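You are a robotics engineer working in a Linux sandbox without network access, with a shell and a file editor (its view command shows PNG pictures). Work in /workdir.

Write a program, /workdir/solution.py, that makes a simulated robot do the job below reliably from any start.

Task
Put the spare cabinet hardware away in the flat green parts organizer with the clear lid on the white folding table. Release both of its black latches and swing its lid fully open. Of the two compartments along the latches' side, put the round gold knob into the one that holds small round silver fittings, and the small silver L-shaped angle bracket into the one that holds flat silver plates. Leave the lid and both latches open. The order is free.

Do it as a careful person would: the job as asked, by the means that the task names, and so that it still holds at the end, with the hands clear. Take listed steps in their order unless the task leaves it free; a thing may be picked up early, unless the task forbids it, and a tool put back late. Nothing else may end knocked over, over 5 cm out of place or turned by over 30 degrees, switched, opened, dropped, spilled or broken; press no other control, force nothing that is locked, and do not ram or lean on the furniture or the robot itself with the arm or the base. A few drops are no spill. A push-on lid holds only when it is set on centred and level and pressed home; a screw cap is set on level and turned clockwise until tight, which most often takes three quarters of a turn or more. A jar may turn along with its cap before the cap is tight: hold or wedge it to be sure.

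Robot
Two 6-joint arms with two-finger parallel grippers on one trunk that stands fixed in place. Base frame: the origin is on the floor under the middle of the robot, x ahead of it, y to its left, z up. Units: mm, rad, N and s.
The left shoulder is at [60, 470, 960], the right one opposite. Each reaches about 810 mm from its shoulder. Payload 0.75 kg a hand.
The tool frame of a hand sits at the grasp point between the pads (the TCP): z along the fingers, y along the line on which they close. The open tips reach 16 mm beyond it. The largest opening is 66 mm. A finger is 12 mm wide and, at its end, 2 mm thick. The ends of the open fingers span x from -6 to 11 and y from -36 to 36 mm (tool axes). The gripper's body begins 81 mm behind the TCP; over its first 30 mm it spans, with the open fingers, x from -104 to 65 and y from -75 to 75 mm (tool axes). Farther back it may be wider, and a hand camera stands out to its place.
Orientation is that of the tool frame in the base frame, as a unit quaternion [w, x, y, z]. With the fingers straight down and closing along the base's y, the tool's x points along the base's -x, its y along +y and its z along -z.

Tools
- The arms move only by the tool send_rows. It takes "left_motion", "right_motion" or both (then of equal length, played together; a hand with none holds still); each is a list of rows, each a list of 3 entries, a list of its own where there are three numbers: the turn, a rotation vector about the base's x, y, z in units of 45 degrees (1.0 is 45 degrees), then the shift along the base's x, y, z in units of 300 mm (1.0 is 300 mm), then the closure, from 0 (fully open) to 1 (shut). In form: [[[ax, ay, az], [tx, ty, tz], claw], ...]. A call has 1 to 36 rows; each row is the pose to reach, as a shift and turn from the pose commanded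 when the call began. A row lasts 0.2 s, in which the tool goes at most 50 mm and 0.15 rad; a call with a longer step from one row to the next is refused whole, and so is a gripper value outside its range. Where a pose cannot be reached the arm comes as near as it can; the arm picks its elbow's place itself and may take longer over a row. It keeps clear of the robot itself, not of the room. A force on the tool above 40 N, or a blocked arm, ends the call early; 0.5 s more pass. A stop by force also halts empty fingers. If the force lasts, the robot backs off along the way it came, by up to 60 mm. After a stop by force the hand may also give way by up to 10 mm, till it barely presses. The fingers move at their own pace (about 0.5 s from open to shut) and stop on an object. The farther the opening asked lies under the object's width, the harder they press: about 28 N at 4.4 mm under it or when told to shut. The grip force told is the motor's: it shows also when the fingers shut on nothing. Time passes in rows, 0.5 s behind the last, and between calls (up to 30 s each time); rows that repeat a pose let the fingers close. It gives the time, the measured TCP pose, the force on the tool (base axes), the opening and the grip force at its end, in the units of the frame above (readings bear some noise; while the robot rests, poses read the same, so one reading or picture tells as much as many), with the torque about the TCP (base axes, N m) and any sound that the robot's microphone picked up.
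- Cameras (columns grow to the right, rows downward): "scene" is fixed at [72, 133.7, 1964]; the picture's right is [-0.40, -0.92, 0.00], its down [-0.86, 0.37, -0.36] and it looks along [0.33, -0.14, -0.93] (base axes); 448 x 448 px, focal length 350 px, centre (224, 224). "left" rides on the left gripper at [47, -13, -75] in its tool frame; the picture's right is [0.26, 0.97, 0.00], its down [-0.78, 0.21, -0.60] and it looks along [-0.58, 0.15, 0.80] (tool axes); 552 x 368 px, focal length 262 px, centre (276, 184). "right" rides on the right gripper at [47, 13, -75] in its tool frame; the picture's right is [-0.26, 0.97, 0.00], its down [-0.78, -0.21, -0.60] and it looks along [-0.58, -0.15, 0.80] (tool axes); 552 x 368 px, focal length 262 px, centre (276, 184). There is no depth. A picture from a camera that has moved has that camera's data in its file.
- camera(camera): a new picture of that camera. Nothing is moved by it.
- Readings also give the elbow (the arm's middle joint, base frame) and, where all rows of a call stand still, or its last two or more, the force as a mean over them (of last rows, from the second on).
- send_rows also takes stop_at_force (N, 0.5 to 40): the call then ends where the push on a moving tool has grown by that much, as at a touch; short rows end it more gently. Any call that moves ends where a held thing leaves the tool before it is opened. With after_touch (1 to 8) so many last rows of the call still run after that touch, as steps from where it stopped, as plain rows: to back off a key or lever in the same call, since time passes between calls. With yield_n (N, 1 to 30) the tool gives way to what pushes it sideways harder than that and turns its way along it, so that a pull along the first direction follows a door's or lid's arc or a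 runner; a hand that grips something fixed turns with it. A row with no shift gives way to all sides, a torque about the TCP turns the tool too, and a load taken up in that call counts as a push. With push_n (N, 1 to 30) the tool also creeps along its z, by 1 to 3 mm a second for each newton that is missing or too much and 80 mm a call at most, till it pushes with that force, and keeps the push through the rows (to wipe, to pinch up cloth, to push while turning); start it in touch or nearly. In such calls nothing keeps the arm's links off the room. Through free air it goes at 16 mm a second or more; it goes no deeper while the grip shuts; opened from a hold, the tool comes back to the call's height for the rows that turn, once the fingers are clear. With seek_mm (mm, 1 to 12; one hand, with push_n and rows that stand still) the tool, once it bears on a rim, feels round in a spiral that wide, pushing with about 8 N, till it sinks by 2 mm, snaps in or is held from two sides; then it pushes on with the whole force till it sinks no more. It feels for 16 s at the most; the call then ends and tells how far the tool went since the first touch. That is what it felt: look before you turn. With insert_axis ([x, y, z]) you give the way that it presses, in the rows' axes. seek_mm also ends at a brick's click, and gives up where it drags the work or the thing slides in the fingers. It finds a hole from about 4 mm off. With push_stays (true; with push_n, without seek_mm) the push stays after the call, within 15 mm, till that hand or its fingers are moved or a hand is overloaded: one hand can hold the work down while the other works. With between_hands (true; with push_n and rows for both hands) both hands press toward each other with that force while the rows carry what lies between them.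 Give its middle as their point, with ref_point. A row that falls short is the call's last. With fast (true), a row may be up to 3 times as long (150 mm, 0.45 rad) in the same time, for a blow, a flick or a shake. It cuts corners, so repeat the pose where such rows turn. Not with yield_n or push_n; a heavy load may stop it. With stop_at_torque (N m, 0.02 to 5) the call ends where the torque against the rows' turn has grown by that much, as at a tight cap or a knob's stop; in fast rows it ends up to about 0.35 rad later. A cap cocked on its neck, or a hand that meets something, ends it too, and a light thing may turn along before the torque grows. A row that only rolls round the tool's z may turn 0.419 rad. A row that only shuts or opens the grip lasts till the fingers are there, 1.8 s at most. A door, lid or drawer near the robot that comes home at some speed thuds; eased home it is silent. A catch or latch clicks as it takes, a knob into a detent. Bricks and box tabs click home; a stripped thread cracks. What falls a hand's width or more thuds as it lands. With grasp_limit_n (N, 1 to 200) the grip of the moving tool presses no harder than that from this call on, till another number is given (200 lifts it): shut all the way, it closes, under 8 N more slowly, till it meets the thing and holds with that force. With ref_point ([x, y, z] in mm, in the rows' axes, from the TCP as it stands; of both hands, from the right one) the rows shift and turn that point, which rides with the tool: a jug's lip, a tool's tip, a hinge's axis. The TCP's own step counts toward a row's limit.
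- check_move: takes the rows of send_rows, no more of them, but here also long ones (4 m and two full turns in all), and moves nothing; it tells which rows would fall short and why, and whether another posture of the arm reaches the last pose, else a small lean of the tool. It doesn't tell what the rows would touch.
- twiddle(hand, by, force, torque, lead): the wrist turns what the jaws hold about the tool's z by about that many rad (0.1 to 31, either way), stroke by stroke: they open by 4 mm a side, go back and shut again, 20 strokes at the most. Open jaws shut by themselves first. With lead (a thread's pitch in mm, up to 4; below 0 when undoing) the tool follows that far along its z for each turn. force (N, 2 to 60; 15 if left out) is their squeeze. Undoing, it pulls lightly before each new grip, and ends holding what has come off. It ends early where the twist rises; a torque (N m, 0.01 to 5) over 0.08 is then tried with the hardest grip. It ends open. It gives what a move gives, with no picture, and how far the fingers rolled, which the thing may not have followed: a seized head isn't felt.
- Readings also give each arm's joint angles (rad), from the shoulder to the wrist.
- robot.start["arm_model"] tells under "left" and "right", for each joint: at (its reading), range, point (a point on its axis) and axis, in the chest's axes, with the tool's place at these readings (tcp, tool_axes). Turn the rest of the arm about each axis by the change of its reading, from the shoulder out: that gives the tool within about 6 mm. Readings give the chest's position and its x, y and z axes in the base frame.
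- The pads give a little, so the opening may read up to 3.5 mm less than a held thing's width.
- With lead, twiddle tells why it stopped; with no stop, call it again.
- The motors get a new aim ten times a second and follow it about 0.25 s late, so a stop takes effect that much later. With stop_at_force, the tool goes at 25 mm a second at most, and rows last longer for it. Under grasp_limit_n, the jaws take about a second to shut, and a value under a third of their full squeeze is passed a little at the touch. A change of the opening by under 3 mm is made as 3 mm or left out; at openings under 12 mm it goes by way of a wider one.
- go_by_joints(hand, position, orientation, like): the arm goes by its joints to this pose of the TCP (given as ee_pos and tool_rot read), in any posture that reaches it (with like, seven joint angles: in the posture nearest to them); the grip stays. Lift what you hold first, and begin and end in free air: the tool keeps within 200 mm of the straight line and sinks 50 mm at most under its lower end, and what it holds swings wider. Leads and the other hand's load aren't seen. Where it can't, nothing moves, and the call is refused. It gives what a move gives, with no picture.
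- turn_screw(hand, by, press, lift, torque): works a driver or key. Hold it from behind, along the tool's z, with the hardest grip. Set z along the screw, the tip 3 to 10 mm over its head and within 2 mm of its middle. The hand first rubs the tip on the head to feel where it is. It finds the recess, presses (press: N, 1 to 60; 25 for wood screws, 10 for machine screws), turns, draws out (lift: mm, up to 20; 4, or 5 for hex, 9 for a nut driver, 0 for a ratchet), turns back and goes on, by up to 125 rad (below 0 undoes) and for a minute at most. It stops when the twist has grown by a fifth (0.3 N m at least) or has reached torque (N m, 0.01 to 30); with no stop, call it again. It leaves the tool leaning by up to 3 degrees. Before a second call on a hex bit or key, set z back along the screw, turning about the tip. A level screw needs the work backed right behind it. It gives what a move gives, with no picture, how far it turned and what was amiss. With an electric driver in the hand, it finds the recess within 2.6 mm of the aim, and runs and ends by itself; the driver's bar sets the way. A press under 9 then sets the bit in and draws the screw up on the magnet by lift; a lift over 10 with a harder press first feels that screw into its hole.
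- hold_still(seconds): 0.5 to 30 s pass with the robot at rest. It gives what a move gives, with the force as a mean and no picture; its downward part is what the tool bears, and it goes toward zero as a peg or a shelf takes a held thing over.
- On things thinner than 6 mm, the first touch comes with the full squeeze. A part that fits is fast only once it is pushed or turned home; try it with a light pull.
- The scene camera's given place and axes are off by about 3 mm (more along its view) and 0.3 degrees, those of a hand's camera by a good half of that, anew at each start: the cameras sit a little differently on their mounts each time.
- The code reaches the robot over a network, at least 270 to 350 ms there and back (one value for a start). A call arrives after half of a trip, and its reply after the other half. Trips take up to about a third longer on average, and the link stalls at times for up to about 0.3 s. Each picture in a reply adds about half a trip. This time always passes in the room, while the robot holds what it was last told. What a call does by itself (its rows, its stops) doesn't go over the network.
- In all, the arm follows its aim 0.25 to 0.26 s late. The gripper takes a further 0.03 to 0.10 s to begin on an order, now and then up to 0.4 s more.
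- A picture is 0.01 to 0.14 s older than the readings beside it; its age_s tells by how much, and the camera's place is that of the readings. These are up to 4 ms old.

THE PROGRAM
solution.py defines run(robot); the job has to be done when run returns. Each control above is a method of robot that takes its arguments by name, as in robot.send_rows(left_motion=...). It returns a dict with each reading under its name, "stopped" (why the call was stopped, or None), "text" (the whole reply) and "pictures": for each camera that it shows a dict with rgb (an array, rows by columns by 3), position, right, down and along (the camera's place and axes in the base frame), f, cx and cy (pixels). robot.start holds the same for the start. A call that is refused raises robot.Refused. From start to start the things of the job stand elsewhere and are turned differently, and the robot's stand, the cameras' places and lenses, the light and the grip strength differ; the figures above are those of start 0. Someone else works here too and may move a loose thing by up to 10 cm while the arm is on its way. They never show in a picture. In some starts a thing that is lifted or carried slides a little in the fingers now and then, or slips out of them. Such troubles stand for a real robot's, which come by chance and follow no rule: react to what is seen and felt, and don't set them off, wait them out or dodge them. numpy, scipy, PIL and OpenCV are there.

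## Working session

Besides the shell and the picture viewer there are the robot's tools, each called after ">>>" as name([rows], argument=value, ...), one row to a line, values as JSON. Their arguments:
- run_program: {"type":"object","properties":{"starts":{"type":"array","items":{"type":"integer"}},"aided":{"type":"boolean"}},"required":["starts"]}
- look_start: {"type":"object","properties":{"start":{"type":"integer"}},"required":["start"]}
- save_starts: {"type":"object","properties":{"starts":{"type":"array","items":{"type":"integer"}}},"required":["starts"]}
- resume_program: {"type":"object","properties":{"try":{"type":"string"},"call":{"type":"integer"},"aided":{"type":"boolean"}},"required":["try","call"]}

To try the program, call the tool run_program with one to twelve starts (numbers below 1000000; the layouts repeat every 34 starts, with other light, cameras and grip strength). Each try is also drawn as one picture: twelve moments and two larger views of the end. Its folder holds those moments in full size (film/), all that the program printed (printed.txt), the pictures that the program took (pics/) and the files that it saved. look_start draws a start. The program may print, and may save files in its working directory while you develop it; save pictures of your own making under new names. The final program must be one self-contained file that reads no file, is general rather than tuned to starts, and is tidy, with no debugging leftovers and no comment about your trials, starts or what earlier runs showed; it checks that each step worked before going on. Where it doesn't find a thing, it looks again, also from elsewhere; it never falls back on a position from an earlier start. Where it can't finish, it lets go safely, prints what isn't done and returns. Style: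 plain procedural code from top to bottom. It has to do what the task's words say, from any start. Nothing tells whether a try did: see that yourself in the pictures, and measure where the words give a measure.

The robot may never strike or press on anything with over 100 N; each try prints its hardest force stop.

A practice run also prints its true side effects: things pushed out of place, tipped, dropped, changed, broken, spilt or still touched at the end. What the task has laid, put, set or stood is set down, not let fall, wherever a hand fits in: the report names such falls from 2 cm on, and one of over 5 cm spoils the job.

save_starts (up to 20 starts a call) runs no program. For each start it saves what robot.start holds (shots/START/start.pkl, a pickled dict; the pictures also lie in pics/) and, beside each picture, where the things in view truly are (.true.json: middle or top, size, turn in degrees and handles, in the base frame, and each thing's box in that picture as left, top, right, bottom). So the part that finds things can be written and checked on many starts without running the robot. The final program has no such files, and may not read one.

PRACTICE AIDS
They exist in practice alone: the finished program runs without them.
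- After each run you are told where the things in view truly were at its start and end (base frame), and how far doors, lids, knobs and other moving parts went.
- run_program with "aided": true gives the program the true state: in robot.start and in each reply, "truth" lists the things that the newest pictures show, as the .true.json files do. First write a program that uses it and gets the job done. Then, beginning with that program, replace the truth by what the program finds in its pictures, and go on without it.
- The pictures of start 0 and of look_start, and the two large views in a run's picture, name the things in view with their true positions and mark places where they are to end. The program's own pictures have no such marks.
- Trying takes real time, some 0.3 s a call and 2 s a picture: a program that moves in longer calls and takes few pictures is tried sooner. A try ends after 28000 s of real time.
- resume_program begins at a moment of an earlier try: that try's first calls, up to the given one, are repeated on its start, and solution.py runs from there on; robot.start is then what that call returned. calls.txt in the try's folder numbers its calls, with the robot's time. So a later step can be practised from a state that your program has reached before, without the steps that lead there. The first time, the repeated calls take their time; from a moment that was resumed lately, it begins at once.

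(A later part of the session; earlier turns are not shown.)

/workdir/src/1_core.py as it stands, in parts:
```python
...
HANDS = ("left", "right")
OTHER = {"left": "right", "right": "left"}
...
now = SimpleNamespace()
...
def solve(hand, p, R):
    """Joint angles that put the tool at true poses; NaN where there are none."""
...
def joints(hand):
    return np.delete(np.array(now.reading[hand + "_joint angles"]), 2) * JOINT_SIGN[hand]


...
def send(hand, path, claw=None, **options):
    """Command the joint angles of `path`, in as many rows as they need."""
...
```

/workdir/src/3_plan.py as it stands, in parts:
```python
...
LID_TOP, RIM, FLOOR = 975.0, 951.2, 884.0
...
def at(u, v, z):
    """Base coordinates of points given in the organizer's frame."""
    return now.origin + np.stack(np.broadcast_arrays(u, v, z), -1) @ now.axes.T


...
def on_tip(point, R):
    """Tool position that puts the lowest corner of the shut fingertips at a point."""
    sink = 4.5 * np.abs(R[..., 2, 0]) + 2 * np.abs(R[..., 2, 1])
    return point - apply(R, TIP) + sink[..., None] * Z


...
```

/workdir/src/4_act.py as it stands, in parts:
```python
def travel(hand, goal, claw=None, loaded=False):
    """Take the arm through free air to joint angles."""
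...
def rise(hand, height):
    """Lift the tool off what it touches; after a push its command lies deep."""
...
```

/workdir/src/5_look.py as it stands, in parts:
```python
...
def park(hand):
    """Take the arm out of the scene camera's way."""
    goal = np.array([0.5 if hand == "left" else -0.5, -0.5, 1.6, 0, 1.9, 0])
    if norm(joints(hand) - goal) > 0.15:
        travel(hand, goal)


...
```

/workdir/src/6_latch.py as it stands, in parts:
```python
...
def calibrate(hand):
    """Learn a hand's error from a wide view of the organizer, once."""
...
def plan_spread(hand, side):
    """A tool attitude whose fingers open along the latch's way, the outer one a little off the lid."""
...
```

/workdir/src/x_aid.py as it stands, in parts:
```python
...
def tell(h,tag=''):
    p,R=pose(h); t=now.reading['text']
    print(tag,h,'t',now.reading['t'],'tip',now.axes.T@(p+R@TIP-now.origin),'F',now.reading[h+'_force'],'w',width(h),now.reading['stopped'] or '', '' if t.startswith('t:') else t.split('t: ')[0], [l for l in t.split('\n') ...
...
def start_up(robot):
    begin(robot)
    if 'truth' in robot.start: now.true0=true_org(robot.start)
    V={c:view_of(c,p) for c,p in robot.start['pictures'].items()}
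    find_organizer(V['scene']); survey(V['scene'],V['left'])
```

>>> run_program(starts=[1,2,9,7,25,19], aided=true)

```text
start 1: the program ran to its end; ended at 49 s after 37 calls; force stops 1, the hardest at 40 N; side effects: none; picture: runs/015_start1/film.png
truly, at the start (base frame, mm): organizer left latch middle [467.0, 89.0, 957.0], turned to 0.0 degrees (shut 0.0, open 60.0); organizer right latch middle [337.0, 79.0, 957.0], turned to 0.0 degrees (shut 0.0, open 60.0); organizer lid middle [414.0, -73.0, 970.0], turned to -0.0 degrees (shut 0.0, open 105.0); brass cabinet knob middle [405.0, 222.0, 893.0], turned 88.0 degrees; organizer's front right compartment top [351.0, -3.0, 884.0], turned -174.0 degrees; angle bracket middle [339.0, 206.0, 900.0], turned -102.0 degrees; green parts cup middle [370.0, 460.0, 935.0], turned -90.0 degrees; impact driver middle [430.0, -300.0, 1018.0], turned 10.0 degrees; cam fitting middle [355.0, 475.0, 890.0], turned -95.0 degrees; cam fitting middle [354.0, 446.0, 890.0], turned -88.0 degrees; twist drill bit middle [350.0, -470.0, 884.0], turned -90.0 degrees; cam fitting middle [385.0, 475.0, 890.0], turned -93.0 degrees; cam fitting middle [386.0, 444.0, 890.0], turned -93.0 degrees; impact driver chuck middle [509.0, -286.0, 1071.0], turned to 0.0 degrees (shut 0.0, open 360.0); carpenter pencil middle [367.0, 380.0, 883.0], turned 0.0 degrees; lid middle [600.0, -490.0, 1120.0], turned -90.0 degrees
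truly, at the end (base frame, mm): organizer left latch middle [465.0, 129.0, 957.0], turned to 4.3 degrees (shut 0.0, open 60.0); organizer right latch middle [336.0, 116.0, 957.0], turned to 0.0 degrees (shut 0.0, open 60.0); organizer lid middle [414.0, -36.0, 970.0], turned to -0.0 degrees (shut 0.0, open 105.0); brass cabinet knob middle [405.0, 222.0, 893.0], turned 88.0 degrees; organizer's front right compartment top [351.0, 34.0, 884.0], turned -173.0 degrees; hinge mounting plate middle [487.0, 70.0, 889.0], turned -176.0 degrees; hinge mounting plate middle [443.0, 2.0, 889.0], turned -177.0 degrees; hinge mounting plate middle [491.0, 7.0, 889.0], turned -171.0 degrees; cam fitting middle [372.0, 60.0, 890.0], turned -171.0 degrees; parts organizer middle [413.0, -34.0, 916.0], turned -175.0 degrees; cam fitting middle [377.0, 0.0, 890.0], turned -179.0 degrees; cam fitting middle [325.0, 56.0, 890.0], turned -176.0 degrees; cam fitting middle [329.0, -5.0, 890.0], turned -178.0 degrees; door damper middle [479.0, -84.0, 891.0], turned -173.0 degrees; fluted dowel middle [384.0, -95.0, 889.0], turned -173.0 degrees; folding table middle [594.0, 50.0, 440.0], turned -91.0 degrees
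truly, parts that move: organizer left latch turns from 0 (shut) to 60 (open) degrees: 0 at the start, 0 to 6.4 on the way, 4.3 at the end; organizer right latch turns from 0 (shut) to 60 (open) degrees: 0 at the start, 0 to 0 on the way, 0 at the end; organizer lid turns from 0 (shut) to 105 (open) degrees: -0 at the start, -0 to -0 on the way, -0 at the end; impact driver chuck turns from 0 (shut) to 360 (open) degrees: 0 at the start, 0 to 0 on the way, 0 at the end
    organizer 37652.40 [0.9399999976158142, 0.38999998569488525]
side 1 left cost 5 tilt 6
    sight left 0.84 [-0.2  0.5  0.1  0.9 -0.5  0.3  0.2 -0.7 -0.3 -0.   0.1 -0. ]
    sight left 0.86 [-0.3 -0.8 -0.5  0.5 -0.1  0.2 -0.1 -0.1  0.6  0.5  0.4  0. ]
    latch 1 0.00 0.95
    sight left 0.90 [-0.3  0.   0.   0.3  0.1  0.  -0.1 -0.2  0.1  0.2  0.4 -0.2]
set left t 15.4 tip [126.5  69.4 983.7] F [-1.6, 3.9, -10.1] w 14.4   
pressed left t 17.7 tip [124.4  69.5 976.2] F [10.7, -14.6, 20.9] w 14.1   
lean -1.4 left t 19.2 tip [126.1  70.6 976.3] F [11.0, -20.9, 27.0] w 28.5   
      TRUE left latch 0 right latch 0 lid -0 moved [5.4 3.4] -1.1
lean -1.3 left t 21.5 tip [130.   71.1 976.7] F [-6.4, 11.0, -6.2] w 43.7 stopped in row 3 (left hand): the force on the tool passed its limit at 40 N (the readings are from after the stop); the commanded pose is now the measured one  
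      TRUE left latch 0 right latch 0 lid -0 moved [14.  8.] -2.9
    sight left 0.89 [ 0.   0.1 -0.2  0.1 -0.6 -0.4  0.2 -0.4 -0.  -0.8  1.7 -1.2]
    latch 1 3.00 0.68
    sight left 0.86 [ 0.1 -0.1 -0.1 -0.1  0.1  0.   0.1  0.   0.1 -0.1 -0.   0.1]
side -1 left cost 12 tilt 25
    sight left 0.90 [ 0.  -0.  -0.   0.  -0.  -0.   0.   0.   0.  -0.  -0.  -0.1]
    latch -1 0.00 0.95
    sight left 0.97 [-0.   0.1  0.   0.   0.1 -0.   0.  -0.1  0.  -0.1  0.2 -0. ]
set left t 34.3 tip [127.2 -61.2 983.5] F [-3.5, 4.0, -8.7] w 14.4   
pressed left t 36.5 tip [125.2 -62.5 978.3] F [8.3, -11.7, 19.4] w 13.7   
lean -0.0 left t 38.1 tip [125.9 -63.5 978.4] F [11.9, -20.8, 23.4] w 28.1   
      TRUE left latch 0 right latch 0 lid -0 moved [14.9  7.6] -2.3
lean -0.1 left t 40.3 tip [126.7 -63.1 979.3] F [9.4, -17.4, 24.6] w 41.1   
      TRUE left latch 0 right latch 0 lid -0 moved [21.6  4.7] -1.7
lean 0.1 left t 42.3 tip [131.4 -63.7 978.6] F [11.0, -22.9, 29.7] w 60.3   
      TRUE left latch 6 right latch 0 lid -0 moved [29.4  1.1] -1.7
    sight left 0.41 [-0.2  0.2  0.2 -0.3  0.3  0.1 -0.1 -0.  -0.1  0.5  0.  -0.1]

start 2: the program crashed; ended at 32 s after 23 calls; force stops 0; side effects: none; picture: runs/015_start2/film.png
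truly, at the start (base frame, mm): organizer left latch middle [550.0, -3.0, 957.0], turned to 0.0 degrees (shut 0.0, open 60.0); organizer right latch middle [421.0, 12.0, 957.0], turned to 0.0 degrees (shut 0.0, open 60.0); organizer lid middle [467.0, -152.0, 970.0], turned to -0.0 degrees (shut 0.0, open 105.0); brass cabinet knob middle [387.0, 104.0, 893.0], turned -83.0 degrees; organizer's front right compartment top [419.0, -72.0, 884.0], turned 175.0 degrees; angle bracket middle [303.0, 110.0, 900.0], turned 112.0 degrees; organizer's front left compartment top [533.0, -85.0, 884.0], turned 175.0 degrees; impact driver middle [380.0, -400.0, 1018.0], turned 10.0 degrees; impact driver chuck middle [459.0, -386.0, 1071.0], turned to 0.0 degrees (shut 0.0, open 360.0); green parts cup middle [320.0, 360.0, 935.0], turned -90.0 degrees; impact driver battery middle [385.0, -399.0, 908.0], turned 10.0 degrees; lid middle [550.0, -590.0, 1120.0], turned -90.0 degrees; plinth clip pack middle [400.0, 490.0, 896.0], turned 0.0 degrees; cam fitting middle [305.0, 375.0, 890.0], turned -95.0 degrees; cam fitting middle [335.0, 375.0, 890.0], turned -93.0 degrees; twist drill bit middle [300.0, -570.0, 884.0], turned -90.0 degrees
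truly, at the end (base frame, mm): organizer left latch middle [556.0, -3.0, 957.0], turned to 0.0 degrees (shut 0.0, open 60.0); organizer right latch middle [430.0, 38.0, 946.0], turned to 48.7 degrees (shut 0.0, open 60.0); organizer lid middle [471.0, -151.0, 970.0], turned to -0.0 degrees (shut 0.0, open 105.0); brass cabinet knob middle [387.0, 104.0, 893.0], turned -83.0 degrees; angle bracket middle [303.0, 110.0, 900.0], turned 112.0 degrees; organizer's front left compartment top [537.0, -85.0, 884.0], turned 174.0 degrees; cam fitting middle [451.0, -43.0, 890.0], turned 177.0 degrees; hinge mounting plate middle [518.0, -52.0, 889.0], turned 174.0 degrees; cam fitting middle [444.0, -103.0, 890.0], turned 168.0 degrees; hinge leaflet middle [520.0, 155.0, 880.0], its own corners [[434.0, 190.0, 880.0], [461.0, 84.0, 880.0], [606.0, 120.0, 880.0], [579.0, 226.0, 881.0]], 100% lying open; hinge mounting plate middle [566.0, -57.0, 889.0], turned 172.0 degrees; hinge mounting plate middle [509.0, -114.0, 889.0], turned 171.0 degrees; cup hinge middle [350.0, 200.0, 888.0], turned -30.0 degrees; parts organizer middle [471.0, -149.0, 916.0], turned 172.0 degrees; folding table middle [544.0, -50.0, 440.0], turned -91.0 degrees; hinge mounting plate middle [557.0, -120.0, 889.0], turned 177.0 degrees
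truly, parts that move: organizer left latch turns from 0 (shut) to 60 (open) degrees: 0 at the start, 0 to 0 on the way, 0 at the end; organizer right latch turns from 0 (shut) to 60 (open) degrees: 0 at the start, 0 to 48.7 on the way, 48.7 at the end; organizer lid turns from 0 (shut) to 105 (open) degrees: -0 at the start, -0 to -0 on the way, -0 at the end; impact driver chuck turns from 0 (shut) to 360 (open) degrees: 0 at the start, 0 to 0 on the way, 0 at the end; impact driver battery release catch turns from 0 (shut) to 14 (open) degrees: -0 at the start, -0 to -0 on the way, -0 at the end
6] F [-1.3, 0.1, 24.2] w 30.6   
      TRUE left latch 0 right latch 6 lid -0 moved [ 3.9 -2.7] -1.1
lean 5.5 right t 19.1 tip [140.9  59.9 985.8] F [-5.9, -7.1, 24.7] w 44.0   
      TRUE left latch 0 right latch 20 lid -0 moved [ 3.  -1.2] -0.6
lean 6.2 right t 21.1 tip [146.8  62.5 986.4] F [-14.8, -21.8, 21.3] w 60.7   
      TRUE left latch 0 right latch 28 lid -0 moved [ 1.  -1.5] -0.6
    sight right 0.87 [ 0.2  0.   0.1  0.3  0.3 -0.  -0.2 -0.   0.   0.7  0.2 -0.5]
    latch 1 33.00 0.81
    sight right 0.86 [-0.1 -0.  -0.   0.1  0.  -0.1  0.1 -0.   0.1 -0.3  0.1 -0. ]
  r = _umath_linalg.det(a, signature=signature)
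Traceback (most recent call last):
  File "solution.py", line 968, in run
    flatten(plan,side); over_latch(plan,side)
    ~~~~~~~^^^^^^^^^^^
  File "solution.py", line 910, in flatten
    follow(hand, solve(hand, path - np.linspace(2, 10, 5)[:, None] * Z, plan.R))
    ~~~~~~^^^^^^^^^^^^^^^^^^^^^^^^^^^^^^^^^^^^^^^^^^^^^^^^^^^^^^^^^^^^^^^^^^^^^^
  File "solution.py", line 230, in follow
    return send(hand, led, claw, **options)
  File "solution.py", line 203, in send
    size = max(norm(np.diff(p, axis=0)).max() / 46, norm(rotvec(R[1:] @ inverse(R[:-1]))).max() / 0.14)
                                                         ~~~~~~^^^^^^^^^^^^^^^^^^^^^^^^^
  File "solution.py", line 41, in rotvec
    return Rotation.from_matrix(R.reshape(-1, 3, 3)).as_rotvec().reshape(R.shape[:-1])
           ~~~~~~~~~~~~~~~~~~~~^^^^^^^^^^^^^^^^^^^^^
  File "scipy/spatial/transform/_rotation.pyx", line 1159, in scipy.spatial.transform._rotation.Rotation.from_matrix
numpy.linalg.LinAlgError: SVD did not converge

start 9: the program ran to its end; ended at 48 s after 38 calls; force stops 0; side effects: none; picture: runs/015_start9/film.png
truly, at the start (base frame, mm): organizer left latch middle [543.0, 87.0, 957.0], turned to 0.0 degrees (shut 0.0, open 60.0); organizer right latch middle [415.0, 70.0, 957.0], turned to 0.0 degrees (shut 0.0, open 60.0); organizer lid middle [500.0, -78.0, 970.0], turned to -0.0 degrees (shut 0.0, open 105.0); brass cabinet knob middle [473.0, 177.0, 893.0], turned -84.0 degrees; angle bracket middle [405.0, 159.0, 900.0], turned 152.0 degrees; organizer's front left compartment top [546.0, 3.0, 884.0], turned -171.0 degrees; impact driver middle [480.0, -350.0, 1018.0], turned 10.0 degrees; green parts cup middle [420.0, 410.0, 935.0],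 turned -90.0 degrees; twist drill bit middle [400.0, -520.0, 884.0], turned -90.0 degrees; cam fitting middle [404.0, 396.0, 890.0], turned -88.0 degrees; cam fitting middle [435.0, 425.0, 890.0], turned -93.0 degrees; impact driver chuck middle [559.0, -336.0, 1071.0], turned to 0.0 degrees (shut 0.0, open 360.0); cam fitting middle [436.0, 394.0, 890.0], turned -93.0 degrees; carpenter pencil middle [417.0, 330.0, 883.0], turned 0.0 degrees; impact driver battery middle [485.0, -349.0, 908.0], turned 10.0 degrees; plinth clip pack middle [500.0, 540.0, 896.0], turned 0.0 degrees
truly, at the end (base frame, mm): organizer left latch middle [545.0, 123.0, 957.0], turned to 0.0 degrees (shut 0.0, open 60.0); organizer right latch middle [415.0, 115.0, 957.0], turned to 0.0 degrees (shut 0.0, open 60.0); organizer lid middle [489.0, -39.0, 970.0], turned to -0.0 degrees (shut 0.0, open 105.0); brass cabinet knob middle [473.0, 177.0, 893.0], turned -84.0 degrees; organizer's front right compartment top [428.0, 32.0, 884.0], turned -175.0 degrees; angle bracket middle [405.0, 159.0, 900.0], turned 152.0 degrees; organizer's front left compartment top [542.0, 39.0, 884.0], turned -175.0 degrees; hinge mounting plate middle [517.0, 62.0, 889.0], turned -174.0 degrees; hinge mounting plate middle [565.0, 66.0, 889.0], turned -178.0 degrees; hinge mounting plate middle [520.0, -1.0, 889.0], turned -177.0 degrees; hinge mounting plate middle [568.0, 4.0, 889.0], turned -172.0 degrees; parts organizer middle [489.0, -37.0, 916.0], turned -177.0 degrees; cam fitting middle [402.0, 56.0, 890.0], turned -177.0 degrees; door damper middle [555.0, -89.0, 891.0], turned -173.0 degrees; hinge leaflet middle [620.0, 205.0, 880.0], its own corners [[534.0, 240.0, 880.0], [561.0, 134.0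, 880.0], [706.0, 170.0, 880.0], [679.0, 276.0, 881.0]], 100% lying open; folding table middle [644.0, 0.0, 440.0], turned -91.0 degrees
truly, parts that move: organizer left latch turns from 0 (shut) to 60 (open) degrees: 0 at the start, 0 to 0.1 on the way, 0 at the end; organizer right latch turns from 0 (shut) to 60 (open) degrees: 0 at the start, 0 to 0 on the way, 0 at the end; organizer lid turns from 0 (shut) to 105 (open) degrees: -0 at the start, -0 to -0 on the way, -0 at the end; impact driver chuck turns from 0 (shut) to 360 (open) degrees: 0 at the start, 0 to 0 on the way, 0 at the end
    organizer 35732.51 [0.8600000143051147, 0.30000001192092896]
side 1 left cost 13 tilt 25
    sight left 0.87 [ 0.2  0.5  0.3 -0.2  0.2  0.1  0.4  0.1 -0.3 -0.1 -0.   0.1]
    sight left 0.89 [ 0.3  0.1  0.1 -0.1  0.5 -0.1  0.1  0.2  0.  -0.2 -0.8  0.1]
    latch 1 0.00 0.43
    sight left 0.86 [ 0.4  0.3  0.2 -0.3  0.3 -0.   0.4 -0.1 -0.1 -0.7  0.1  0.2]
set left t 15.2 tip [128.2  67.6 985.6] F [-0.7, 1.5, -7.2] w 13.9   
pressed left t 17.5 tip [127.6  68.1 972. ] F [5.8, -15.8, 15.7] w 13.9   
lean -0.1 left t 18.9 tip [130.3  68.3 972.1] F [7.2, -20.1, 21.4] w 28.7   
      TRUE left latch 0 right latch 0 lid -0 moved [7.  3.3] -1.7
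lean -0.3 left t 20.8 tip [133.2  67.3 972.5] F [1.7, -8.4, 18.0] w 41.8   
      TRUE left latch 0 right latch 0 lid -0 moved [14.1  7.5] -3.5
lean 0.3 left t 22.7 tip [136.1  66.2 972. ] F [9.1, -21.7, 27.7] w 58.0   
      TRUE left latch 0 right latch 0 lid -0 moved [22.8 10. ] -5.8
    sight left 0.35 [-0.7  0.1 -0.2 -0.6 -1.4  0.1 -0.1 -0.5 -0.2  0.4  2.2 -0.4]
side -1 left cost 21 tilt 45
    sight left 0.10 [ 0.2 -0.4 -0.3  0.5 -0.2 -0.1  0.1  0.   0.2 -0.5 -0.1  0.2]
set left t 34.2 tip [131.  -63.3 988.2] F [6.7, -7.2, -4.2] w 13.9   
pressed left t 36.4 tip [131.5 -65.  973.6] F [12.8, -17.0, 7.8] w 13.9   
lean 0.8 left t 37.9 tip [139.3 -67.2 974.2] F [9.2, -13.2, 16.3] w 29.9   
      TRUE left latch 0 right latch 0 lid -0 moved [27.1 11.6] -7.5
lean 0.6 left t 39.8 tip [137.5 -65.2 973.7] F [9.6, -17.5, 21.7] w 42.6   
      TRUE left latch 0 right latch 0 lid -0 moved [29.2 12. ] -6.9
lean 0.7 left t 41.6 tip [136.7 -63.4 974.2] F [8.8, -17.0, 21.5] w 58.0   
      TRUE left latch 0 right latch 0 lid -0 moved [35.  10.4] -5.8
    sight left 0.17 [ 0.2 -0.4 -0.3  0.5 -0.3 -0.2  0.2  0.   0.2 -0.6 -0.1  0.1]

start 7: the program ran to its end; ended at 57 s after 44 calls; force stops 1, the hardest at 40 N; side effects: organizer was pushed out of place; picture: runs/015_start7/film.png
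truly, at the start (base frame, mm): organizer left latch middle [419.0, -166.0, 957.0], turned to 0.0 degrees (shut 0.0, open 60.0); organizer right latch middle [548.0, -179.0, 957.0], turned to 0.0 degrees (shut 0.0, open 60.0); organizer lid middle [500.0, -16.0, 970.0], turned to -0.0 degrees (shut 0.0, open 105.0); brass cabinet knob middle [458.0, 212.0, 893.0], turned -1.0 degrees; organizer's front right compartment top [549.0, -95.0, 884.0], turned -4.0 degrees; angle bracket middle [323.0, 211.0, 900.0], turned -96.0 degrees; green parts cup middle [370.0, 460.0, 935.0], turned -90.0 degrees; impact driver middle [430.0, -300.0, 1018.0], turned 10.0 degrees; cam fitting middle [355.0, 475.0, 890.0], turned -95.0 degrees; cam fitting middle [354.0, 446.0, 890.0], turned -88.0 degrees; twist drill bit middle [350.0, -470.0, 884.0], turned -90.0 degrees; cam fitting middle [385.0, 475.0, 890.0], turned -93.0 degrees; cam fitting middle [386.0, 444.0, 890.0], turned -93.0 degrees; impact driver chuck middle [509.0, -286.0, 1071.0], turned to 0.0 degrees (shut 0.0, open 360.0); carpenter pencil middle [367.0, 380.0, 883.0], turned 0.0 degrees; lid middle [600.0, -490.0, 1120.0], turned -90.0 degrees
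truly, at the end (base frame, mm): organizer left latch middle [394.0, -239.0, 957.0], turned to 0.0 degrees (shut 0.0, open 60.0); organizer right latch middle [521.0, -266.0, 957.0], turned to 0.0 degrees (shut 0.0, open 60.0); organizer lid middle [490.0, -98.0, 970.0], turned to -0.0 degrees (shut 0.0, open 105.0); brass cabinet knob middle [458.0, 212.0, 893.0], turned -1.0 degrees; organizer's front right compartment top [530.0, -182.0, 884.0], turned -10.0 degrees; angle bracket middle [323.0, 211.0, 900.0], turned -96.0 degrees; organizer's front left compartment top [419.0, -159.0, 884.0], turned -10.0 degrees; hinge mounting plate middle [451.0, -123.0, 889.0], turned -13.0 degrees; hinge mounting plate middle [403.0, -113.0, 889.0], turned -7.0 degrees; parts organizer middle [489.0, -100.0, 916.0], turned -12.0 degrees; hinge mounting plate middle [438.0, -184.0, 889.0], turned -10.0 degrees; hinge mounting plate middle [390.0, -176.0, 889.0], turned -12.0 degrees; cam fitting middle [516.0, -138.0, 890.0], turned -18.0 degrees; impact driver trigger middle [464.0, -294.0, 1025.0], slid to -0.0 (shut 0.0, open 8.0); impact driver middle [430.0, -300.0, 1018.0], turned 10.0 degrees; door damper middle [442.0, -29.0, 891.0], turned -10.0 degrees
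truly, parts that move: organizer left latch turns from 0 (shut) to 60 (open) degrees: 0 at the start, 0 to 0 on the way, 0 at the end; organizer right latch turns from 0 (shut) to 60 (open) degrees: 0 at the start, 0 to 0.1 on the way, 0 at the end; organizer lid turns from 0 (shut) to 105 (open) degrees: -0 at the start, -0 to -0 on the way, -0 at the end; impact driver chuck turns from 0 (shut) to 360 (open) degrees: 0 at the start, 0 to 0 on the way, -0 at the end; impact driver direction switch slides from 0 (shut) to 7 (open) mm: 0 at the start, 0 to 0 on the way, 0 at the end; impact driver trigger slides from 0 (shut) to 8 (open) mm: -0 at the start, -0 to -0 on the way, -0 at the end; impact driver battery release catch turns from 0 (shut) to 14 (open) degrees: -0 at the start, -0 to -0 on the way, -0 at the end
    organizer 36856.50 [0.38999998569488525, 0.8399999737739563]
side 1 right cost 22 tilt 45
    sight right 0.89 [ 0.3 -0.7 -0.5  0.5 -1.  -0.9 -0.5  0.   0.2  0.1 -0.   0. ]
    sight right 0.77 [ 0.3  0.6  0.5  0.2  0.4 -0.7 -0.2  0.  -0.3  0.6 -0.1 -0.5]
    latch 1 0.00 0.79
    sight right 0.93 [ 0.6 -0.5 -0.2 -0.1 -0.  -0.1 -0.4  0.2  0.3  0.8 -0.3  0.4]
set right t 13.0 tip [129.6  66.2 983.1] F [4.2, 6.0, 9.8] w 14.0   
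pressed right t 15.4 tip [128.5  73.7 983.6] F [11.1, 12.3, 24.5] w 13.9   
lean 1.4 right t 16.9 tip [130.6  72.2 984.6] F [18.3, 21.1, 24.5] w 28.0   
      TRUE left latch 0 right latch 0 lid -0 moved [ 2.9 -0.3] -0.6
lean 1.4 right t 19.1 tip [133.2  70.1 984.3] F [11.3, 15.4, 23.3] w 42.6   
      TRUE left latch 0 right latch 0 lid -0 moved [10.4  1.3] -1.7
lean 1.0 right t 21.0 tip [133.7  68.  983.7] F [-5.1, -5.4, -2.4] w 60.0 stopped in row 3 (right hand): the force on the tool passed its limit at 40 N (the readings are from after the stop); the commanded pose is now the measured one  
      TRUE left latch 0 right latch 0 lid -0 moved [20.   1.1] -2.8
    sight right 0.76 [ 0.2  0.3  0.3 -0.1  0.2 -0.6 -0.1  0.  -0.1  0.3 -0.  -0.7]
    latch 1 27.00 0.28
    sight right 0.40 [ 0.1  0.1  0.1 -0.2  0.1 -0.3 -0.   0.  -0.   0.  -0.  -0.2]
flat right t 32.7 tip [185.9  65.  982.7] F [12.3, 23.9, 25.4] w 0.0   
      TRUE left latch 0 right latch 0 lid -0 moved [40.   4.5] -6.3
    sight right 0.20 [ 0.1  0.2  0.2  0.2  0.1 -0.1 -0.1  0.  -0.1  0.3 -0.   0.1]
side -1 right cost 1 tilt 3
    sight right 0.08 [-0.  -0.  -0.  -0.1  0.  -0.   0.  -0.   0.  -0.1  0.  -0.1]
set right t 44.6 tip [131.  -64.7 979.3] F [15.4, 14.2, 5.7] w 13.7   
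pressed right t 46.8 tip [130.9 -64.6 977.8] F [11.9, 10.2, 24.1] w 14.0   
lean 0.4 right t 48.3 tip [130.  -66.3 978.6] F [17.7, 19.7, 26.7] w 28.1   
      TRUE left latch 0 right latch 0 lid -0 moved [60.   3.6] -8.1
lean 1.0 right t 50.3 tip [134.1 -67.2 978.6] F [16.9, 21.1, 29.0] w 42.1   
      TRUE left latch 0 right latch 0 lid -0 moved [69.2  0.9] -6.9
lean 1.5 right t 52.3 tip [138.5 -68.  978.5] F [9.6, 14.2, 26.5] w 61.1   
      TRUE left latch 0 right latch 0 lid -0 moved [79.7 -0.5] -6.3
    sight right 0.10 [-0.3 -0.3 -0.1 -0.7  0.2 -0.   0.1 -0.3  0.2 -0.3  1.  -0.6]

start 25: the program ran to its end; ended at 65 s after 55 calls; force stops 0; side effects: none; picture: runs/015_start25/film.png
truly, at the start (base frame, mm): organizer left latch middle [233.0, -51.0, 957.0], turned to 0.0 degrees (shut 0.0, open 60.0); organizer right latch middle [231.0, -181.0, 957.0], turned to 0.0 degrees (shut 0.0, open 60.0); organizer lid middle [390.0, -119.0, 970.0], turned to -0.0 degrees (shut 0.0, open 105.0); brass cabinet knob middle [405.0, 52.0, 893.0], turned -142.0 degrees; angle bracket middle [312.0, 73.0, 900.0], turned 115.0 degrees; impact driver middle [380.0, -450.0, 1018.0], turned 10.0 degrees; impact driver chuck middle [459.0, -436.0, 1071.0], turned to 0.0 degrees (shut 0.0, open 360.0); impact driver battery middle [385.0, -449.0, 908.0], turned 10.0 degrees; plinth clip pack middle [400.0, 440.0, 896.0], turned 0.0 degrees; green parts cup middle [320.0, 310.0, 935.0], turned -90.0 degrees; lid middle [550.0, -640.0, 1120.0], turned -90.0 degrees; cam fitting middle [305.0, 325.0, 890.0], turned -95.0 degrees; cam fitting middle [335.0, 325.0, 890.0], turned -93.0 degrees; twist drill bit middle [300.0, -620.0, 884.0], turned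 -90.0 degrees; cam fitting middle [304.0, 296.0, 890.0], turned -88.0 degrees; cam fitting middle [336.0, 294.0, 890.0], turned -93.0 degrees
truly, at the end (base frame, mm): organizer left latch middle [191.0, -44.0, 941.0], turned to 60.0 degrees (shut 0.0, open 60.0); organizer right latch middle [187.0, -174.0, 941.0], turned to 60.0 degrees (shut 0.0, open 60.0); organizer lid middle [374.0, -115.0, 970.0], turned to -0.0 degrees (shut 0.0, open 105.0); brass cabinet knob middle [405.0, 52.0, 893.0], turned -142.0 degrees; organizer's front right compartment top [299.0, -170.0, 884.0], turned -90.0 degrees; angle bracket middle [312.0, 73.0, 900.0], turned 115.0 degrees; organizer's front left compartment top [302.0, -56.0, 884.0], turned -90.0 degrees; hinge mounting plate middle [271.0, -29.0, 889.0], turned -92.0 degrees; hinge mounting plate middle [271.0, -78.0, 889.0], turned -90.0 degrees; hinge mounting plate middle [335.0, -32.0, 889.0], turned -87.0 degrees; hinge mounting plate middle [334.0, -80.0, 889.0], turned -93.0 degrees; parts organizer middle [372.0, -115.0, 916.0], turned -92.0 degrees; cam fitting middle [269.0, -193.0, 890.0], turned -94.0 degrees; door damper middle [426.0, -54.0, 891.0], turned -88.0 degrees; cam fitting middle [331.0, -195.0, 890.0], turned -92.0 degrees; cup hinge middle [350.0, 150.0, 888.0], turned -30.0 degrees
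truly, parts that move: organizer left latch turns from 0 (shut) to 60 (open) degrees: 0 at the start, 0 to 60 on the way, 60 at the end; organizer right latch turns from 0 (shut) to 60 (open) degrees: 0 at the start, 0 to 60 on the way, 60 at the end; organizer lid turns from 0 (shut) to 105 (open) degrees: -0 at the start, -0 to -0 on the way, -0 at the end; impact driver chuck turns from 0 (shut) to 360 (open) degrees: 0 at the start, 0 to 0 on the way, 0 at the end
h 1 0.00 0.43
    sight right 0.52 [-0.1 -0.2 -0.1  0.   0.1  0.1  0.  -0.   0.2 -0.   0.   0.1]
set right t 14.7 tip [127.5  59.3 985.6] F [-1.3, -0.9, -7.6] w 14.3   
pressed right t 16.9 tip [125.   57.2 977.6] F [0.7, 2.1, 26.8] w 13.5   
lean 0.5 right t 18.4 tip [126.1  55.8 978.2] F [10.6, 7.4, 23.5] w 28.4   
      TRUE left latch 0 right latch 0 lid -0 moved [-2. -0.] 0.0
lean 0.6 right t 20.3 tip [126.   56.1 978.3] F [16.2, 9.0, 27.1] w 41.0   
      TRUE left latch 0 right latch 0 lid -0 moved [3.9 1.5] -0.6
lean 1.0 right t 22.2 tip [131.2  56.4 978.6] F [14.2, 7.7, 28.3] w 60.8   
      TRUE left latch 0 right latch 16 lid -0 moved [4.9 1.5] -0.6
    sight right 0.84 [-0.2  0.  -0.1 -0.5 -0.4  0.   0.3  0.  -0.  -1.2 -0.1 -0.2]
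    latch 1 18.00 0.45
    sight right 0.67 [-0.  -0.2 -0.2 -0.1  0.   0.1  0.   0.   0.3 -0.1 -0.   0. ]
flat right t 31.0 tip [210.2  65.  940.5] F [-2.0, 0.7, 15.9] w 0.0   
      TRUE left latch 0 right latch 60 lid -0 moved [5.9 3.5] -0.6
    sight right 0.90 [ 0.1 -0.1 -0.   0.2  0.1 -0.1 -0.1  0.   0.1  0.5 -0.  -0.1]
    latch 1 60.00 0.60
    sight right 0.66 [-0.  -0.1 -0.1  0.   0.1 -0.   0.   0.   0.2 -0.1 -0.1  0. ]
side -1 right cost 0 tilt 3
    sight right 0.56 [-0.1  0.2  0.1 -0.2  0.  -0.1  0.1 -0.  -0.1 -0.4  0.  -0.2]
    latch -1 0.00 0.63
    sight right 0.56 [-0.1 -0.1 -0.1  0.1  0.   0.1  0.1  0.   0.1 -0.1 -0.1  0.2]
set right t 41.9 tip [131.8 -67.5 979.2] F [-8.1, -16.5, -5.7] w 14.0   
pressed right t 44.2 tip [131.3 -68.7 978.7] F [2.1, 4.8, 25.3] w 13.5   
lean 3.0 right t 45.6 tip [134.2 -70.4 979. ] F [7.3, 9.4, 28.1] w 30.2   
      TRUE left latch 10 right latch 60 lid -0 moved [3.8 2.9] -1.1
lean 3.4 right t 47.5 tip [139.4 -71.8 980.7] F [9.1, 10.5, 26.4] w 44.3   
      TRUE left latch 24 right latch 60 lid -0 moved [1.8 0.2] -1.7
lean 4.2 right t 49.4 tip [145.4 -72.8 981.1] F [7.6, 12.0, 28.6] w 60.2   
      TRUE left latch 31 right latch 60 lid -0 moved [0.8 0.2] -1.7
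    sight right 0.58 [ 0.   0.1  0.2  0.2  0.4  0.  -0.1 -0.1 -0.1  0.4  0.5 -0.3]
    latch -1 30.00 0.65
    sight right 0.58 [-0.  -0.1 -0.1  0.1  0.1 -0.   0.   0.   0.1 -0.1 -0.   0. ]
flat right t 60.2 tip [200.7 -66.8 947.1] F [6.3, 5.3, 23.1] w 0.0   
      TRUE left latch 60 right latch 60 lid -0 moved [15.9 -0.9] -1.1
    sight right 0.59 [-0.5  0.3  0.1 -0.7 -0.3 -0.1  0.4 -0.1 -0.3 -1.6  0.5  0.1]
    latch -1 33.00 0.35
    sight right 0.53 [ 0.   0.1  0.1  0.1 -0.  -0.1 -0.  -0.  -0.1  0.   0.  -0.1]

start 19: the program ran to its end; ended at 57 s after 48 calls; force stops 0; side effects: organizer was pushed out of place; picture: runs/015_start19/film.png
truly, at the start (base frame, mm): organizer left latch middle [465.0, 127.0, 957.0], turned to 0.0 degrees (shut 0.0, open 60.0); organizer right latch middle [335.0, 127.0, 957.0], turned to 0.0 degrees (shut 0.0, open 60.0); organizer lid middle [400.0, -31.0, 970.0], turned to -0.0 degrees (shut 0.0, open 105.0); brass cabinet knob middle [408.0, 229.0, 893.0], turned -102.0 degrees; organizer's front right compartment top [343.0, 43.0, 884.0], turned -178.0 degrees; angle bracket middle [326.0, 179.0, 900.0], turned 173.0 degrees; organizer's front left compartment top [457.0, 43.0, 884.0], turned -178.0 degrees; green parts cup middle [370.0, 460.0, 935.0], turned -90.0 degrees; impact driver middle [430.0, -300.0, 1018.0], turned 10.0 degrees; cam fitting middle [355.0, 475.0, 890.0], turned -95.0 degrees; cam fitting middle [354.0, 446.0, 890.0], turned -88.0 degrees; twist drill bit middle [350.0, -470.0, 884.0], turned -90.0 degrees; cam fitting middle [385.0, 475.0, 890.0], turned -93.0 degrees; cam fitting middle [386.0, 444.0, 890.0], turned -93.0 degrees; impact driver chuck middle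 [509.0, -286.0, 1071.0], turned to 0.0 degrees (shut 0.0, open 360.0); carpenter pencil middle [367.0, 380.0, 883.0], turned 0.0 degrees
truly, at the end (base frame, mm): organizer left latch middle [459.0, 206.0, 941.0], turned to 59.4 degrees (shut 0.0, open 60.0); organizer right latch middle [330.0, 178.0, 957.0], turned to 0.0 degrees (shut 0.0, open 60.0); organizer lid middle [396.0, 20.0, 970.0], turned to -0.0 degrees (shut 0.0, open 105.0); brass cabinet knob middle [408.0, 229.0, 893.0], turned -102.0 degrees; organizer's front right compartment top [338.0, 94.0, 884.0], turned -178.0 degrees; angle bracket middle [325.0, 187.0, 900.0], turned -179.0 degrees; organizer's front left compartment top [452.0, 95.0, 884.0], turned -178.0 degrees; hinge mounting plate middle [478.0, 119.0, 889.0], turned -179.0 degrees; hinge mounting plate middle [429.0, 118.0, 889.0], turned -178.0 degrees; hinge mounting plate middle [478.0, 56.0, 889.0], turned -175.0 degrees; hinge mounting plate middle [429.0, 55.0, 889.0], turned 179.0 degrees; parts organizer middle [396.0, 23.0, 916.0], turned -180.0 degrees; hinge leaflet middle [570.0, 255.0, 880.0], its own corners [[484.0, 290.0, 880.0], [511.0, 184.0, 880.0], [656.0, 220.0, 880.0], [629.0, 326.0, 881.0]], 100% lying open; door damper middle [459.0, -36.0, 891.0], turned -176.0 degrees; cup hinge middle [400.0, 300.0, 888.0], turned -30.0 degrees; fluted dowel middle [364.0, -39.0, 889.0], turned -176.0 degrees
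truly, parts that move: organizer left latch turns from 0 (shut) to 60 (open) degrees: 0 at the start, 0 to 60 on the way, 59.4 at the end; organizer right latch turns from 0 (shut) to 60 (open) degrees: 0 at the start, 0 to 0 on the way, 0 at the end; organizer lid turns from 0 (shut) to 105 (open) degrees: -0 at the start, -0 to -0 on the way, -0 at the end; impact driver chuck turns from 0 (shut) to 360 (open) degrees: 0 at the start, 0 to 0 on the way, 0 at the end
    organizer 36281.67 [0.8999999761581421, 0.3100000023841858]
side 1 left cost 2 tilt 3
    sight left 0.83 [-0.1 -0.2 -0.1 -0.5 -0.1 -0.5 -0.3 -0.1  0.1  0.1  0.  -0.1]
    sight left 0.87 [ 0.   0.1  0.1 -0.2  0.4 -0.  -0.   0.   0.   0.  -0.1 -0.1]
    latch 1 0.00 0.91
    sight left 0.90 [ 0.1 -0.1 -0.  -0.3  0.3  0.   0.1 -0.   0.2 -0.3  0.1  0.1]
set left t 14.1 tip [131.1  61.9 984.2] F [0.3, 0.1, -8.2] w 14.3   
pressed left t 16.4 tip [131.1  60.  974.8] F [7.0, -8.5, 20.3] w 14.0   
lean -0.4 left t 17.8 tip [130.8  61.  975.3] F [11.6, -20.9, 24.5] w 28.3   
      TRUE left latch 0 right latch 0 lid -0 moved [4.  3.4] -0.6
lean 0.1 left t 19.8 tip [135.   61.2 974.6] F [10.1, -21.0, 27.7] w 42.0   
      TRUE left latch 0 right latch 0 lid -0 moved [12.9  6.6] -2.3
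lean 0.3 left t 21.7 tip [138.2  62.1 975.1] F [5.3, -14.4, 23.3] w 58.4   
      TRUE left latch 0 right latch 0 lid -0 moved [23.6 10.8] -4.0
    sight left 0.73 [-0.5  0.  -0.6 -0.8 -2.2 -0.1  0.1 -0.9 -0.2 -0.6  3.5 -1. ]
    latch 1 3.00 0.53
    sight left 0.77 [ 0.3  0.3  0.1  0.1 -0.1 -0.2  0.2 -0.  -0.1 -0.4  0.1 -0.1]
side -1 left cost 6 tilt 15
    sight left 0.79 [ 0.  -0.  -0.  -0.   0.   0.  -0.   0.   0.   0.  -0.1  0. ]
    latch -1 0.00 0.91
    sight left 0.85 [ 0.1 -0.1 -0.   0.1  0.1 -0.1  0.   0.   0.1 -0.  -0.  -0.2]
set left t 33.9 tip [129.9 -65.3 978.6] F [15.9, -16.2, 4.3] w 14.0   
pressed left t 36.2 tip [130.3 -65.4 978. ] F [5.9, -7.8, 20.9] w 13.6   
lean 0.6 left t 37.6 tip [129.3 -64.8 978.4] F [12.1, -18.2, 24.8] w 28.3   
      TRUE left latch 0 right latch 0 lid -0 moved [33.7 11.4] -3.4
lean 0.4 left t 39.5 tip [132.5 -64.7 978.3] F [14.5, -19.4, 27.5] w 44.8   
      TRUE left latch 6 right latch 0 lid -0 moved [38.8  9. ] -2.9
lean 0.9 left t 41.5 tip [138.2 -65.7 979.3] F [13.8, -17.5, 27.8] w 60.5   
      TRUE left latch 23 right latch 0 lid -0 moved [36.8  9. ] -2.9
    sight left 0.75 [-0.3  0.3  0.1 -0.6 -0.3  0.1 -0.  -0.3 -0.2  0.1  1.1  0.5]
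    latch -1 21.00 0.97
    sight left 0.85 [-0.1 -0.2 -0.1  0.   0.1  0.1 -0.  -0.1  0.2  0.1  0.1  0.1]
flat left t 52.5 tip [194.9 -63.3 953.2] F [9.0, -16.0, 16.0] w 0.0   
      TRUE left latch 60 right latch 0 lid -0 moved [44.   6.4] -0.6
    sight left 0.87 [-0.4  0.5  0.2 -0.7 -0.4  0.   0.  -0.4 -0.3 -0.   1.5  0.7]
    latch -1 57.00 0.80
    sight left 0.76 [ 0.  -0.   0.   0.   0.2 -0.   0.   0.   0.1 -0.  -0.  -0.1]
```

```bash
cd /workdir; cat > dev/e16.py <<'E'

def run(robot):
    start_up(robot); rng=np.random.default_rng(1); log=[]
    for h in HANDS:
        def rec(tag): log.append((h,tag,now.aim[h].copy(),joints(h),np.r_[now.reading[h+'_torque'],now.reading[h+'_force']]))
        park(OTHER[h]); calibrate(h)
        q0=joints(h)+[0,-.15,0.1,0,0,0]
        for k in range(12):
            send(h,[q0+rng.normal(size=6)*.05]*2); rec('free')
        plan=plan_spread(h,1); p=on_tip(at(60,30,LID_TOP),plan.R)
        travel(h,solve(h,p+30*Z,plan.R),1)
        for d in (0,15,30,45,30,15,0):
            send(h,[solve(h,p-d*Z,plan.R)]*2); rec('push'); tell(h,d)
            if now.reading['stopped']: log.pop(); break
        rise(h,60)
    pickle.dump(log,open('log.pkl','wb'))
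E
./mk e16
```

```text
(no output)
```

>>> run_program(starts=[1,25])

```text
start 1: the program crashed; ended at 24 s after 15 calls; force stops 0; side effects: none; picture: runs/016_start1/film.png
truly, at the start (base frame, mm): organizer left latch middle [467.0, 89.0, 957.0], turned to 0.0 degrees (shut 0.0, open 60.0); organizer right latch middle [337.0, 79.0, 957.0], turned to 0.0 degrees (shut 0.0, open 60.0); organizer lid middle [414.0, -73.0, 970.0], turned to -0.0 degrees (shut 0.0, open 105.0); brass cabinet knob middle [405.0, 222.0, 893.0], turned 88.0 degrees; organizer's front right compartment top [351.0, -3.0, 884.0], turned -174.0 degrees; angle bracket middle [339.0, 206.0, 900.0], turned -102.0 degrees; green parts cup middle [370.0, 460.0, 935.0], turned -90.0 degrees; impact driver middle [430.0, -300.0, 1018.0], turned 10.0 degrees; cam fitting middle [355.0, 475.0, 890.0], turned -95.0 degrees; cam fitting middle [354.0, 446.0, 890.0], turned -88.0 degrees; twist drill bit middle [350.0, -470.0, 884.0], turned -90.0 degrees; cam fitting middle [385.0, 475.0, 890.0], turned -93.0 degrees; cam fitting middle [386.0, 444.0, 890.0], turned -93.0 degrees; impact driver chuck middle [509.0, -286.0, 1071.0], turned to 0.0 degrees (shut 0.0, open 360.0); carpenter pencil middle [367.0, 380.0, 883.0], turned 0.0 degrees; lid middle [600.0, -490.0, 1120.0], turned -90.0 degrees
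truly, at the end (base frame, mm): organizer left latch middle [467.0, 89.0, 957.0], turned to 0.0 degrees (shut 0.0, open 60.0); organizer right latch middle [337.0, 79.0, 957.0], turned to 0.0 degrees (shut 0.0, open 60.0); organizer lid middle [414.0, -73.0, 970.0], turned to -0.0 degrees (shut 0.0, open 105.0); brass cabinet knob middle [405.0, 222.0, 893.0], turned 88.0 degrees; organizer's front right compartment top [351.0, -3.0, 884.0], turned -174.0 degrees; angle bracket middle [339.0, 206.0, 900.0], turned -102.0 degrees; organizer's front left compartment top [465.0, 5.0, 884.0], turned -174.0 degrees; cam fitting middle [372.0, 28.0, 890.0], turned -171.0 degrees; cam fitting middle [325.0, 26.0, 890.0], turned -178.0 degrees; twist drill bit middle [350.0, -470.0, 884.0], turned -90.0 degrees; hinge mounting plate middle [439.0, 34.0, 889.0], turned -174.0 degrees; cam fitting middle [377.0, -32.0, 890.0], turned 179.0 degrees; hinge mounting plate middle [487.0, 38.0, 889.0], turned -176.0 degrees; cam fitting middle [329.0, -36.0, 890.0], turned -177.0 degrees; cup hinge middle [400.0, 300.0, 888.0], turned -30.0 degrees; impact driver middle [430.0, -300.0, 1018.0], turned 10.0 degrees
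truly, parts that move: organizer left latch turns from 0 (shut) to 60 (open) degrees: 0 at the start, 0 to 0 on the way, 0 at the end; organizer right latch turns from 0 (shut) to 60 (open) degrees: 0 at the start, 0 to 0 on the way, 0 at the end; organizer lid turns from 0 (shut) to 105 (open) degrees: -0 at the start, -0 to -0 on the way, -0 at the end; impact driver chuck turns from 0 (shut) to 360 (open) degrees: 0 at the start, 0 to 0 on the way, 0 at the end
    organizer 37652.40 [0.9399999976158142, 0.38999998569488525]
    sight left 0.83 [-0.2  0.5  0.2  0.9 -0.6  0.2  0.1 -0.6 -0.3 -0.   0.1 -0. ]
Traceback (most recent call last):
  File "solution.py", line 966, in run
    travel(h,solve(h,p+30*Z,plan.R),1)
    ~~~~~~^^^^^^^^^^^^^^^^^^^^^^^^^^^^
  File "solution.py", line 702, in travel
    way = [joints(hand)] + route(hand, goal, opening, all_boxes(), loaded)
                           ~~~~~^^^^^^^^^^^^^^^^^^^^^^^^^^^^^^^^^^^^^^^^^^
  File "solution.py", line 304, in route
    raise Trouble(f"the {hand} arm has no clear way")
<run_path>.Trouble: the left arm has no clear way

start 25: the program ran to its end; ended at 68 s after 43 calls; force stops 2, the hardest at 46 N; side effects: none; picture: runs/016_start25/film.png
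truly, at the start (base frame, mm): organizer left latch middle [233.0, -51.0, 957.0], turned to 0.0 degrees (shut 0.0, open 60.0); organizer right latch middle [231.0, -181.0, 957.0], turned to 0.0 degrees (shut 0.0, open 60.0); organizer lid middle [390.0, -119.0, 970.0], turned to -0.0 degrees (shut 0.0, open 105.0); brass cabinet knob middle [405.0, 52.0, 893.0], turned -142.0 degrees; angle bracket middle [312.0, 73.0, 900.0], turned 115.0 degrees; impact driver middle [380.0, -450.0, 1018.0], turned 10.0 degrees; impact driver chuck middle [459.0, -436.0, 1071.0], turned to 0.0 degrees (shut 0.0, open 360.0); impact driver battery middle [385.0, -449.0, 908.0], turned 10.0 degrees; plinth clip pack middle [400.0, 440.0, 896.0], turned 0.0 degrees; green parts cup middle [320.0, 310.0, 935.0], turned -90.0 degrees; lid middle [550.0, -640.0, 1120.0], turned -90.0 degrees; cam fitting middle [305.0, 325.0, 890.0], turned -95.0 degrees; cam fitting middle [335.0, 325.0, 890.0], turned -93.0 degrees; twist drill bit middle [300.0, -620.0, 884.0], turned -90.0 degrees; cam fitting middle [304.0, 296.0, 890.0], turned -88.0 degrees; cam fitting middle [336.0, 294.0, 890.0], turned -93.0 degrees
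truly, at the end (base frame, mm): organizer left latch middle [236.0, -53.0, 957.0], turned to 0.0 degrees (shut 0.0, open 60.0); organizer right latch middle [235.0, -183.0, 957.0], turned to 0.0 degrees (shut 0.0, open 60.0); organizer lid middle [393.0, -120.0, 970.0], turned to -0.0 degrees (shut 0.0, open 105.0); brass cabinet knob middle [405.0, 52.0, 893.0], turned -142.0 degrees; organizer's front right compartment top [318.0, -176.0, 884.0], turned -89.0 degrees; angle bracket middle [312.0, 73.0, 900.0], turned 115.0 degrees; organizer's front left compartment top [319.0, -62.0, 884.0], turned -89.0 degrees; cam fitting middle [348.0, -153.0, 890.0], turned -95.0 degrees; parts organizer middle [391.0, -120.0, 916.0], turned -91.0 degrees; cam fitting middle [348.0, -201.0, 890.0], turned -91.0 degrees; cam fitting middle [288.0, -153.0, 890.0], turned -86.0 degrees; cam fitting middle [286.0, -200.0, 890.0], turned -93.0 degrees; hinge mounting plate middle [350.0, -87.0, 889.0], turned -92.0 degrees; hinge mounting plate middle [288.0, -86.0, 889.0], turned -89.0 degrees; fluted dowel middle [441.0, -155.0, 889.0], turned -87.0 degrees; fluted dowel middle [441.0, -201.0, 889.0], turned -94.0 degrees
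truly, parts that move: organizer left latch turns from 0 (shut) to 60 (open) degrees: 0 at the start, 0 to 0 on the way, 0 at the end; organizer right latch turns from 0 (shut) to 60 (open) degrees: 0 at the start, 0 to 0 on the way, 0 at the end; organizer lid turns from 0 (shut) to 105 (open) degrees: -0 at the start, -0 to -0 on the way, -0 at the end; impact driver chuck turns from 0 (shut) to 360 (open) degrees: 0 at the start, 0 to 0 on the way, 0 at the end; impact driver battery release catch turns from 0 (shut) to 14 (open) degrees: -0 at the start, -0 to -0 on the way, -0 at the end
    organizer 37328.11 [0.8299999833106995, 0.30000001192092896]
    sight left 0.74 [-0.3  0.1  0.1  0.5 -0.3  1.1 -0.3 -0.  -0.4  0.   0.   0. ]
0 left t 27.2 tip [ 61.5  31.4 975. ] F [4.4, -7.6, 6.6] w 0.0   
15 left t 28.4 tip [ 60.   33.8 974.8] F [9.5, -15.5, 16.5] w 0.0   
30 left t 29.6 tip [ 58.3  35.8 974.7] F [10.9, -18.8, 20.6] w 0.0   
45 left t 31.0 tip [ 58.6  35.7 975.3] F [-4.4, 7.6, -3.5] w 0.0 stopped in row 2 (left hand): the force on the tool passed its limit at 40 N (the readings are from after the stop); the commanded pose is now the measured one  
    sight right 0.54 [-0.2 -0.3 -0.1  0.8 -0.3  2.  -0.4  0.2  0.3  0.1 -0.   0.3]
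0 right t 63.3 tip [ 59.8  29.3 976.2] F [1.5, 1.3, 8.0] w 0.0   
15 right t 64.6 tip [ 59.8  29.4 975.7] F [2.8, 3.0, 28.9] w 0.0   
30 right t 65.8 tip [ 61.1  29.6 977.3] F [-9.5, -9.6, -4.8] w 0.0 stopped in row 2 (right hand): the force on the tool passed its limit at 46 N (the readings are from after the stop); the commanded pose is now the measured one
```

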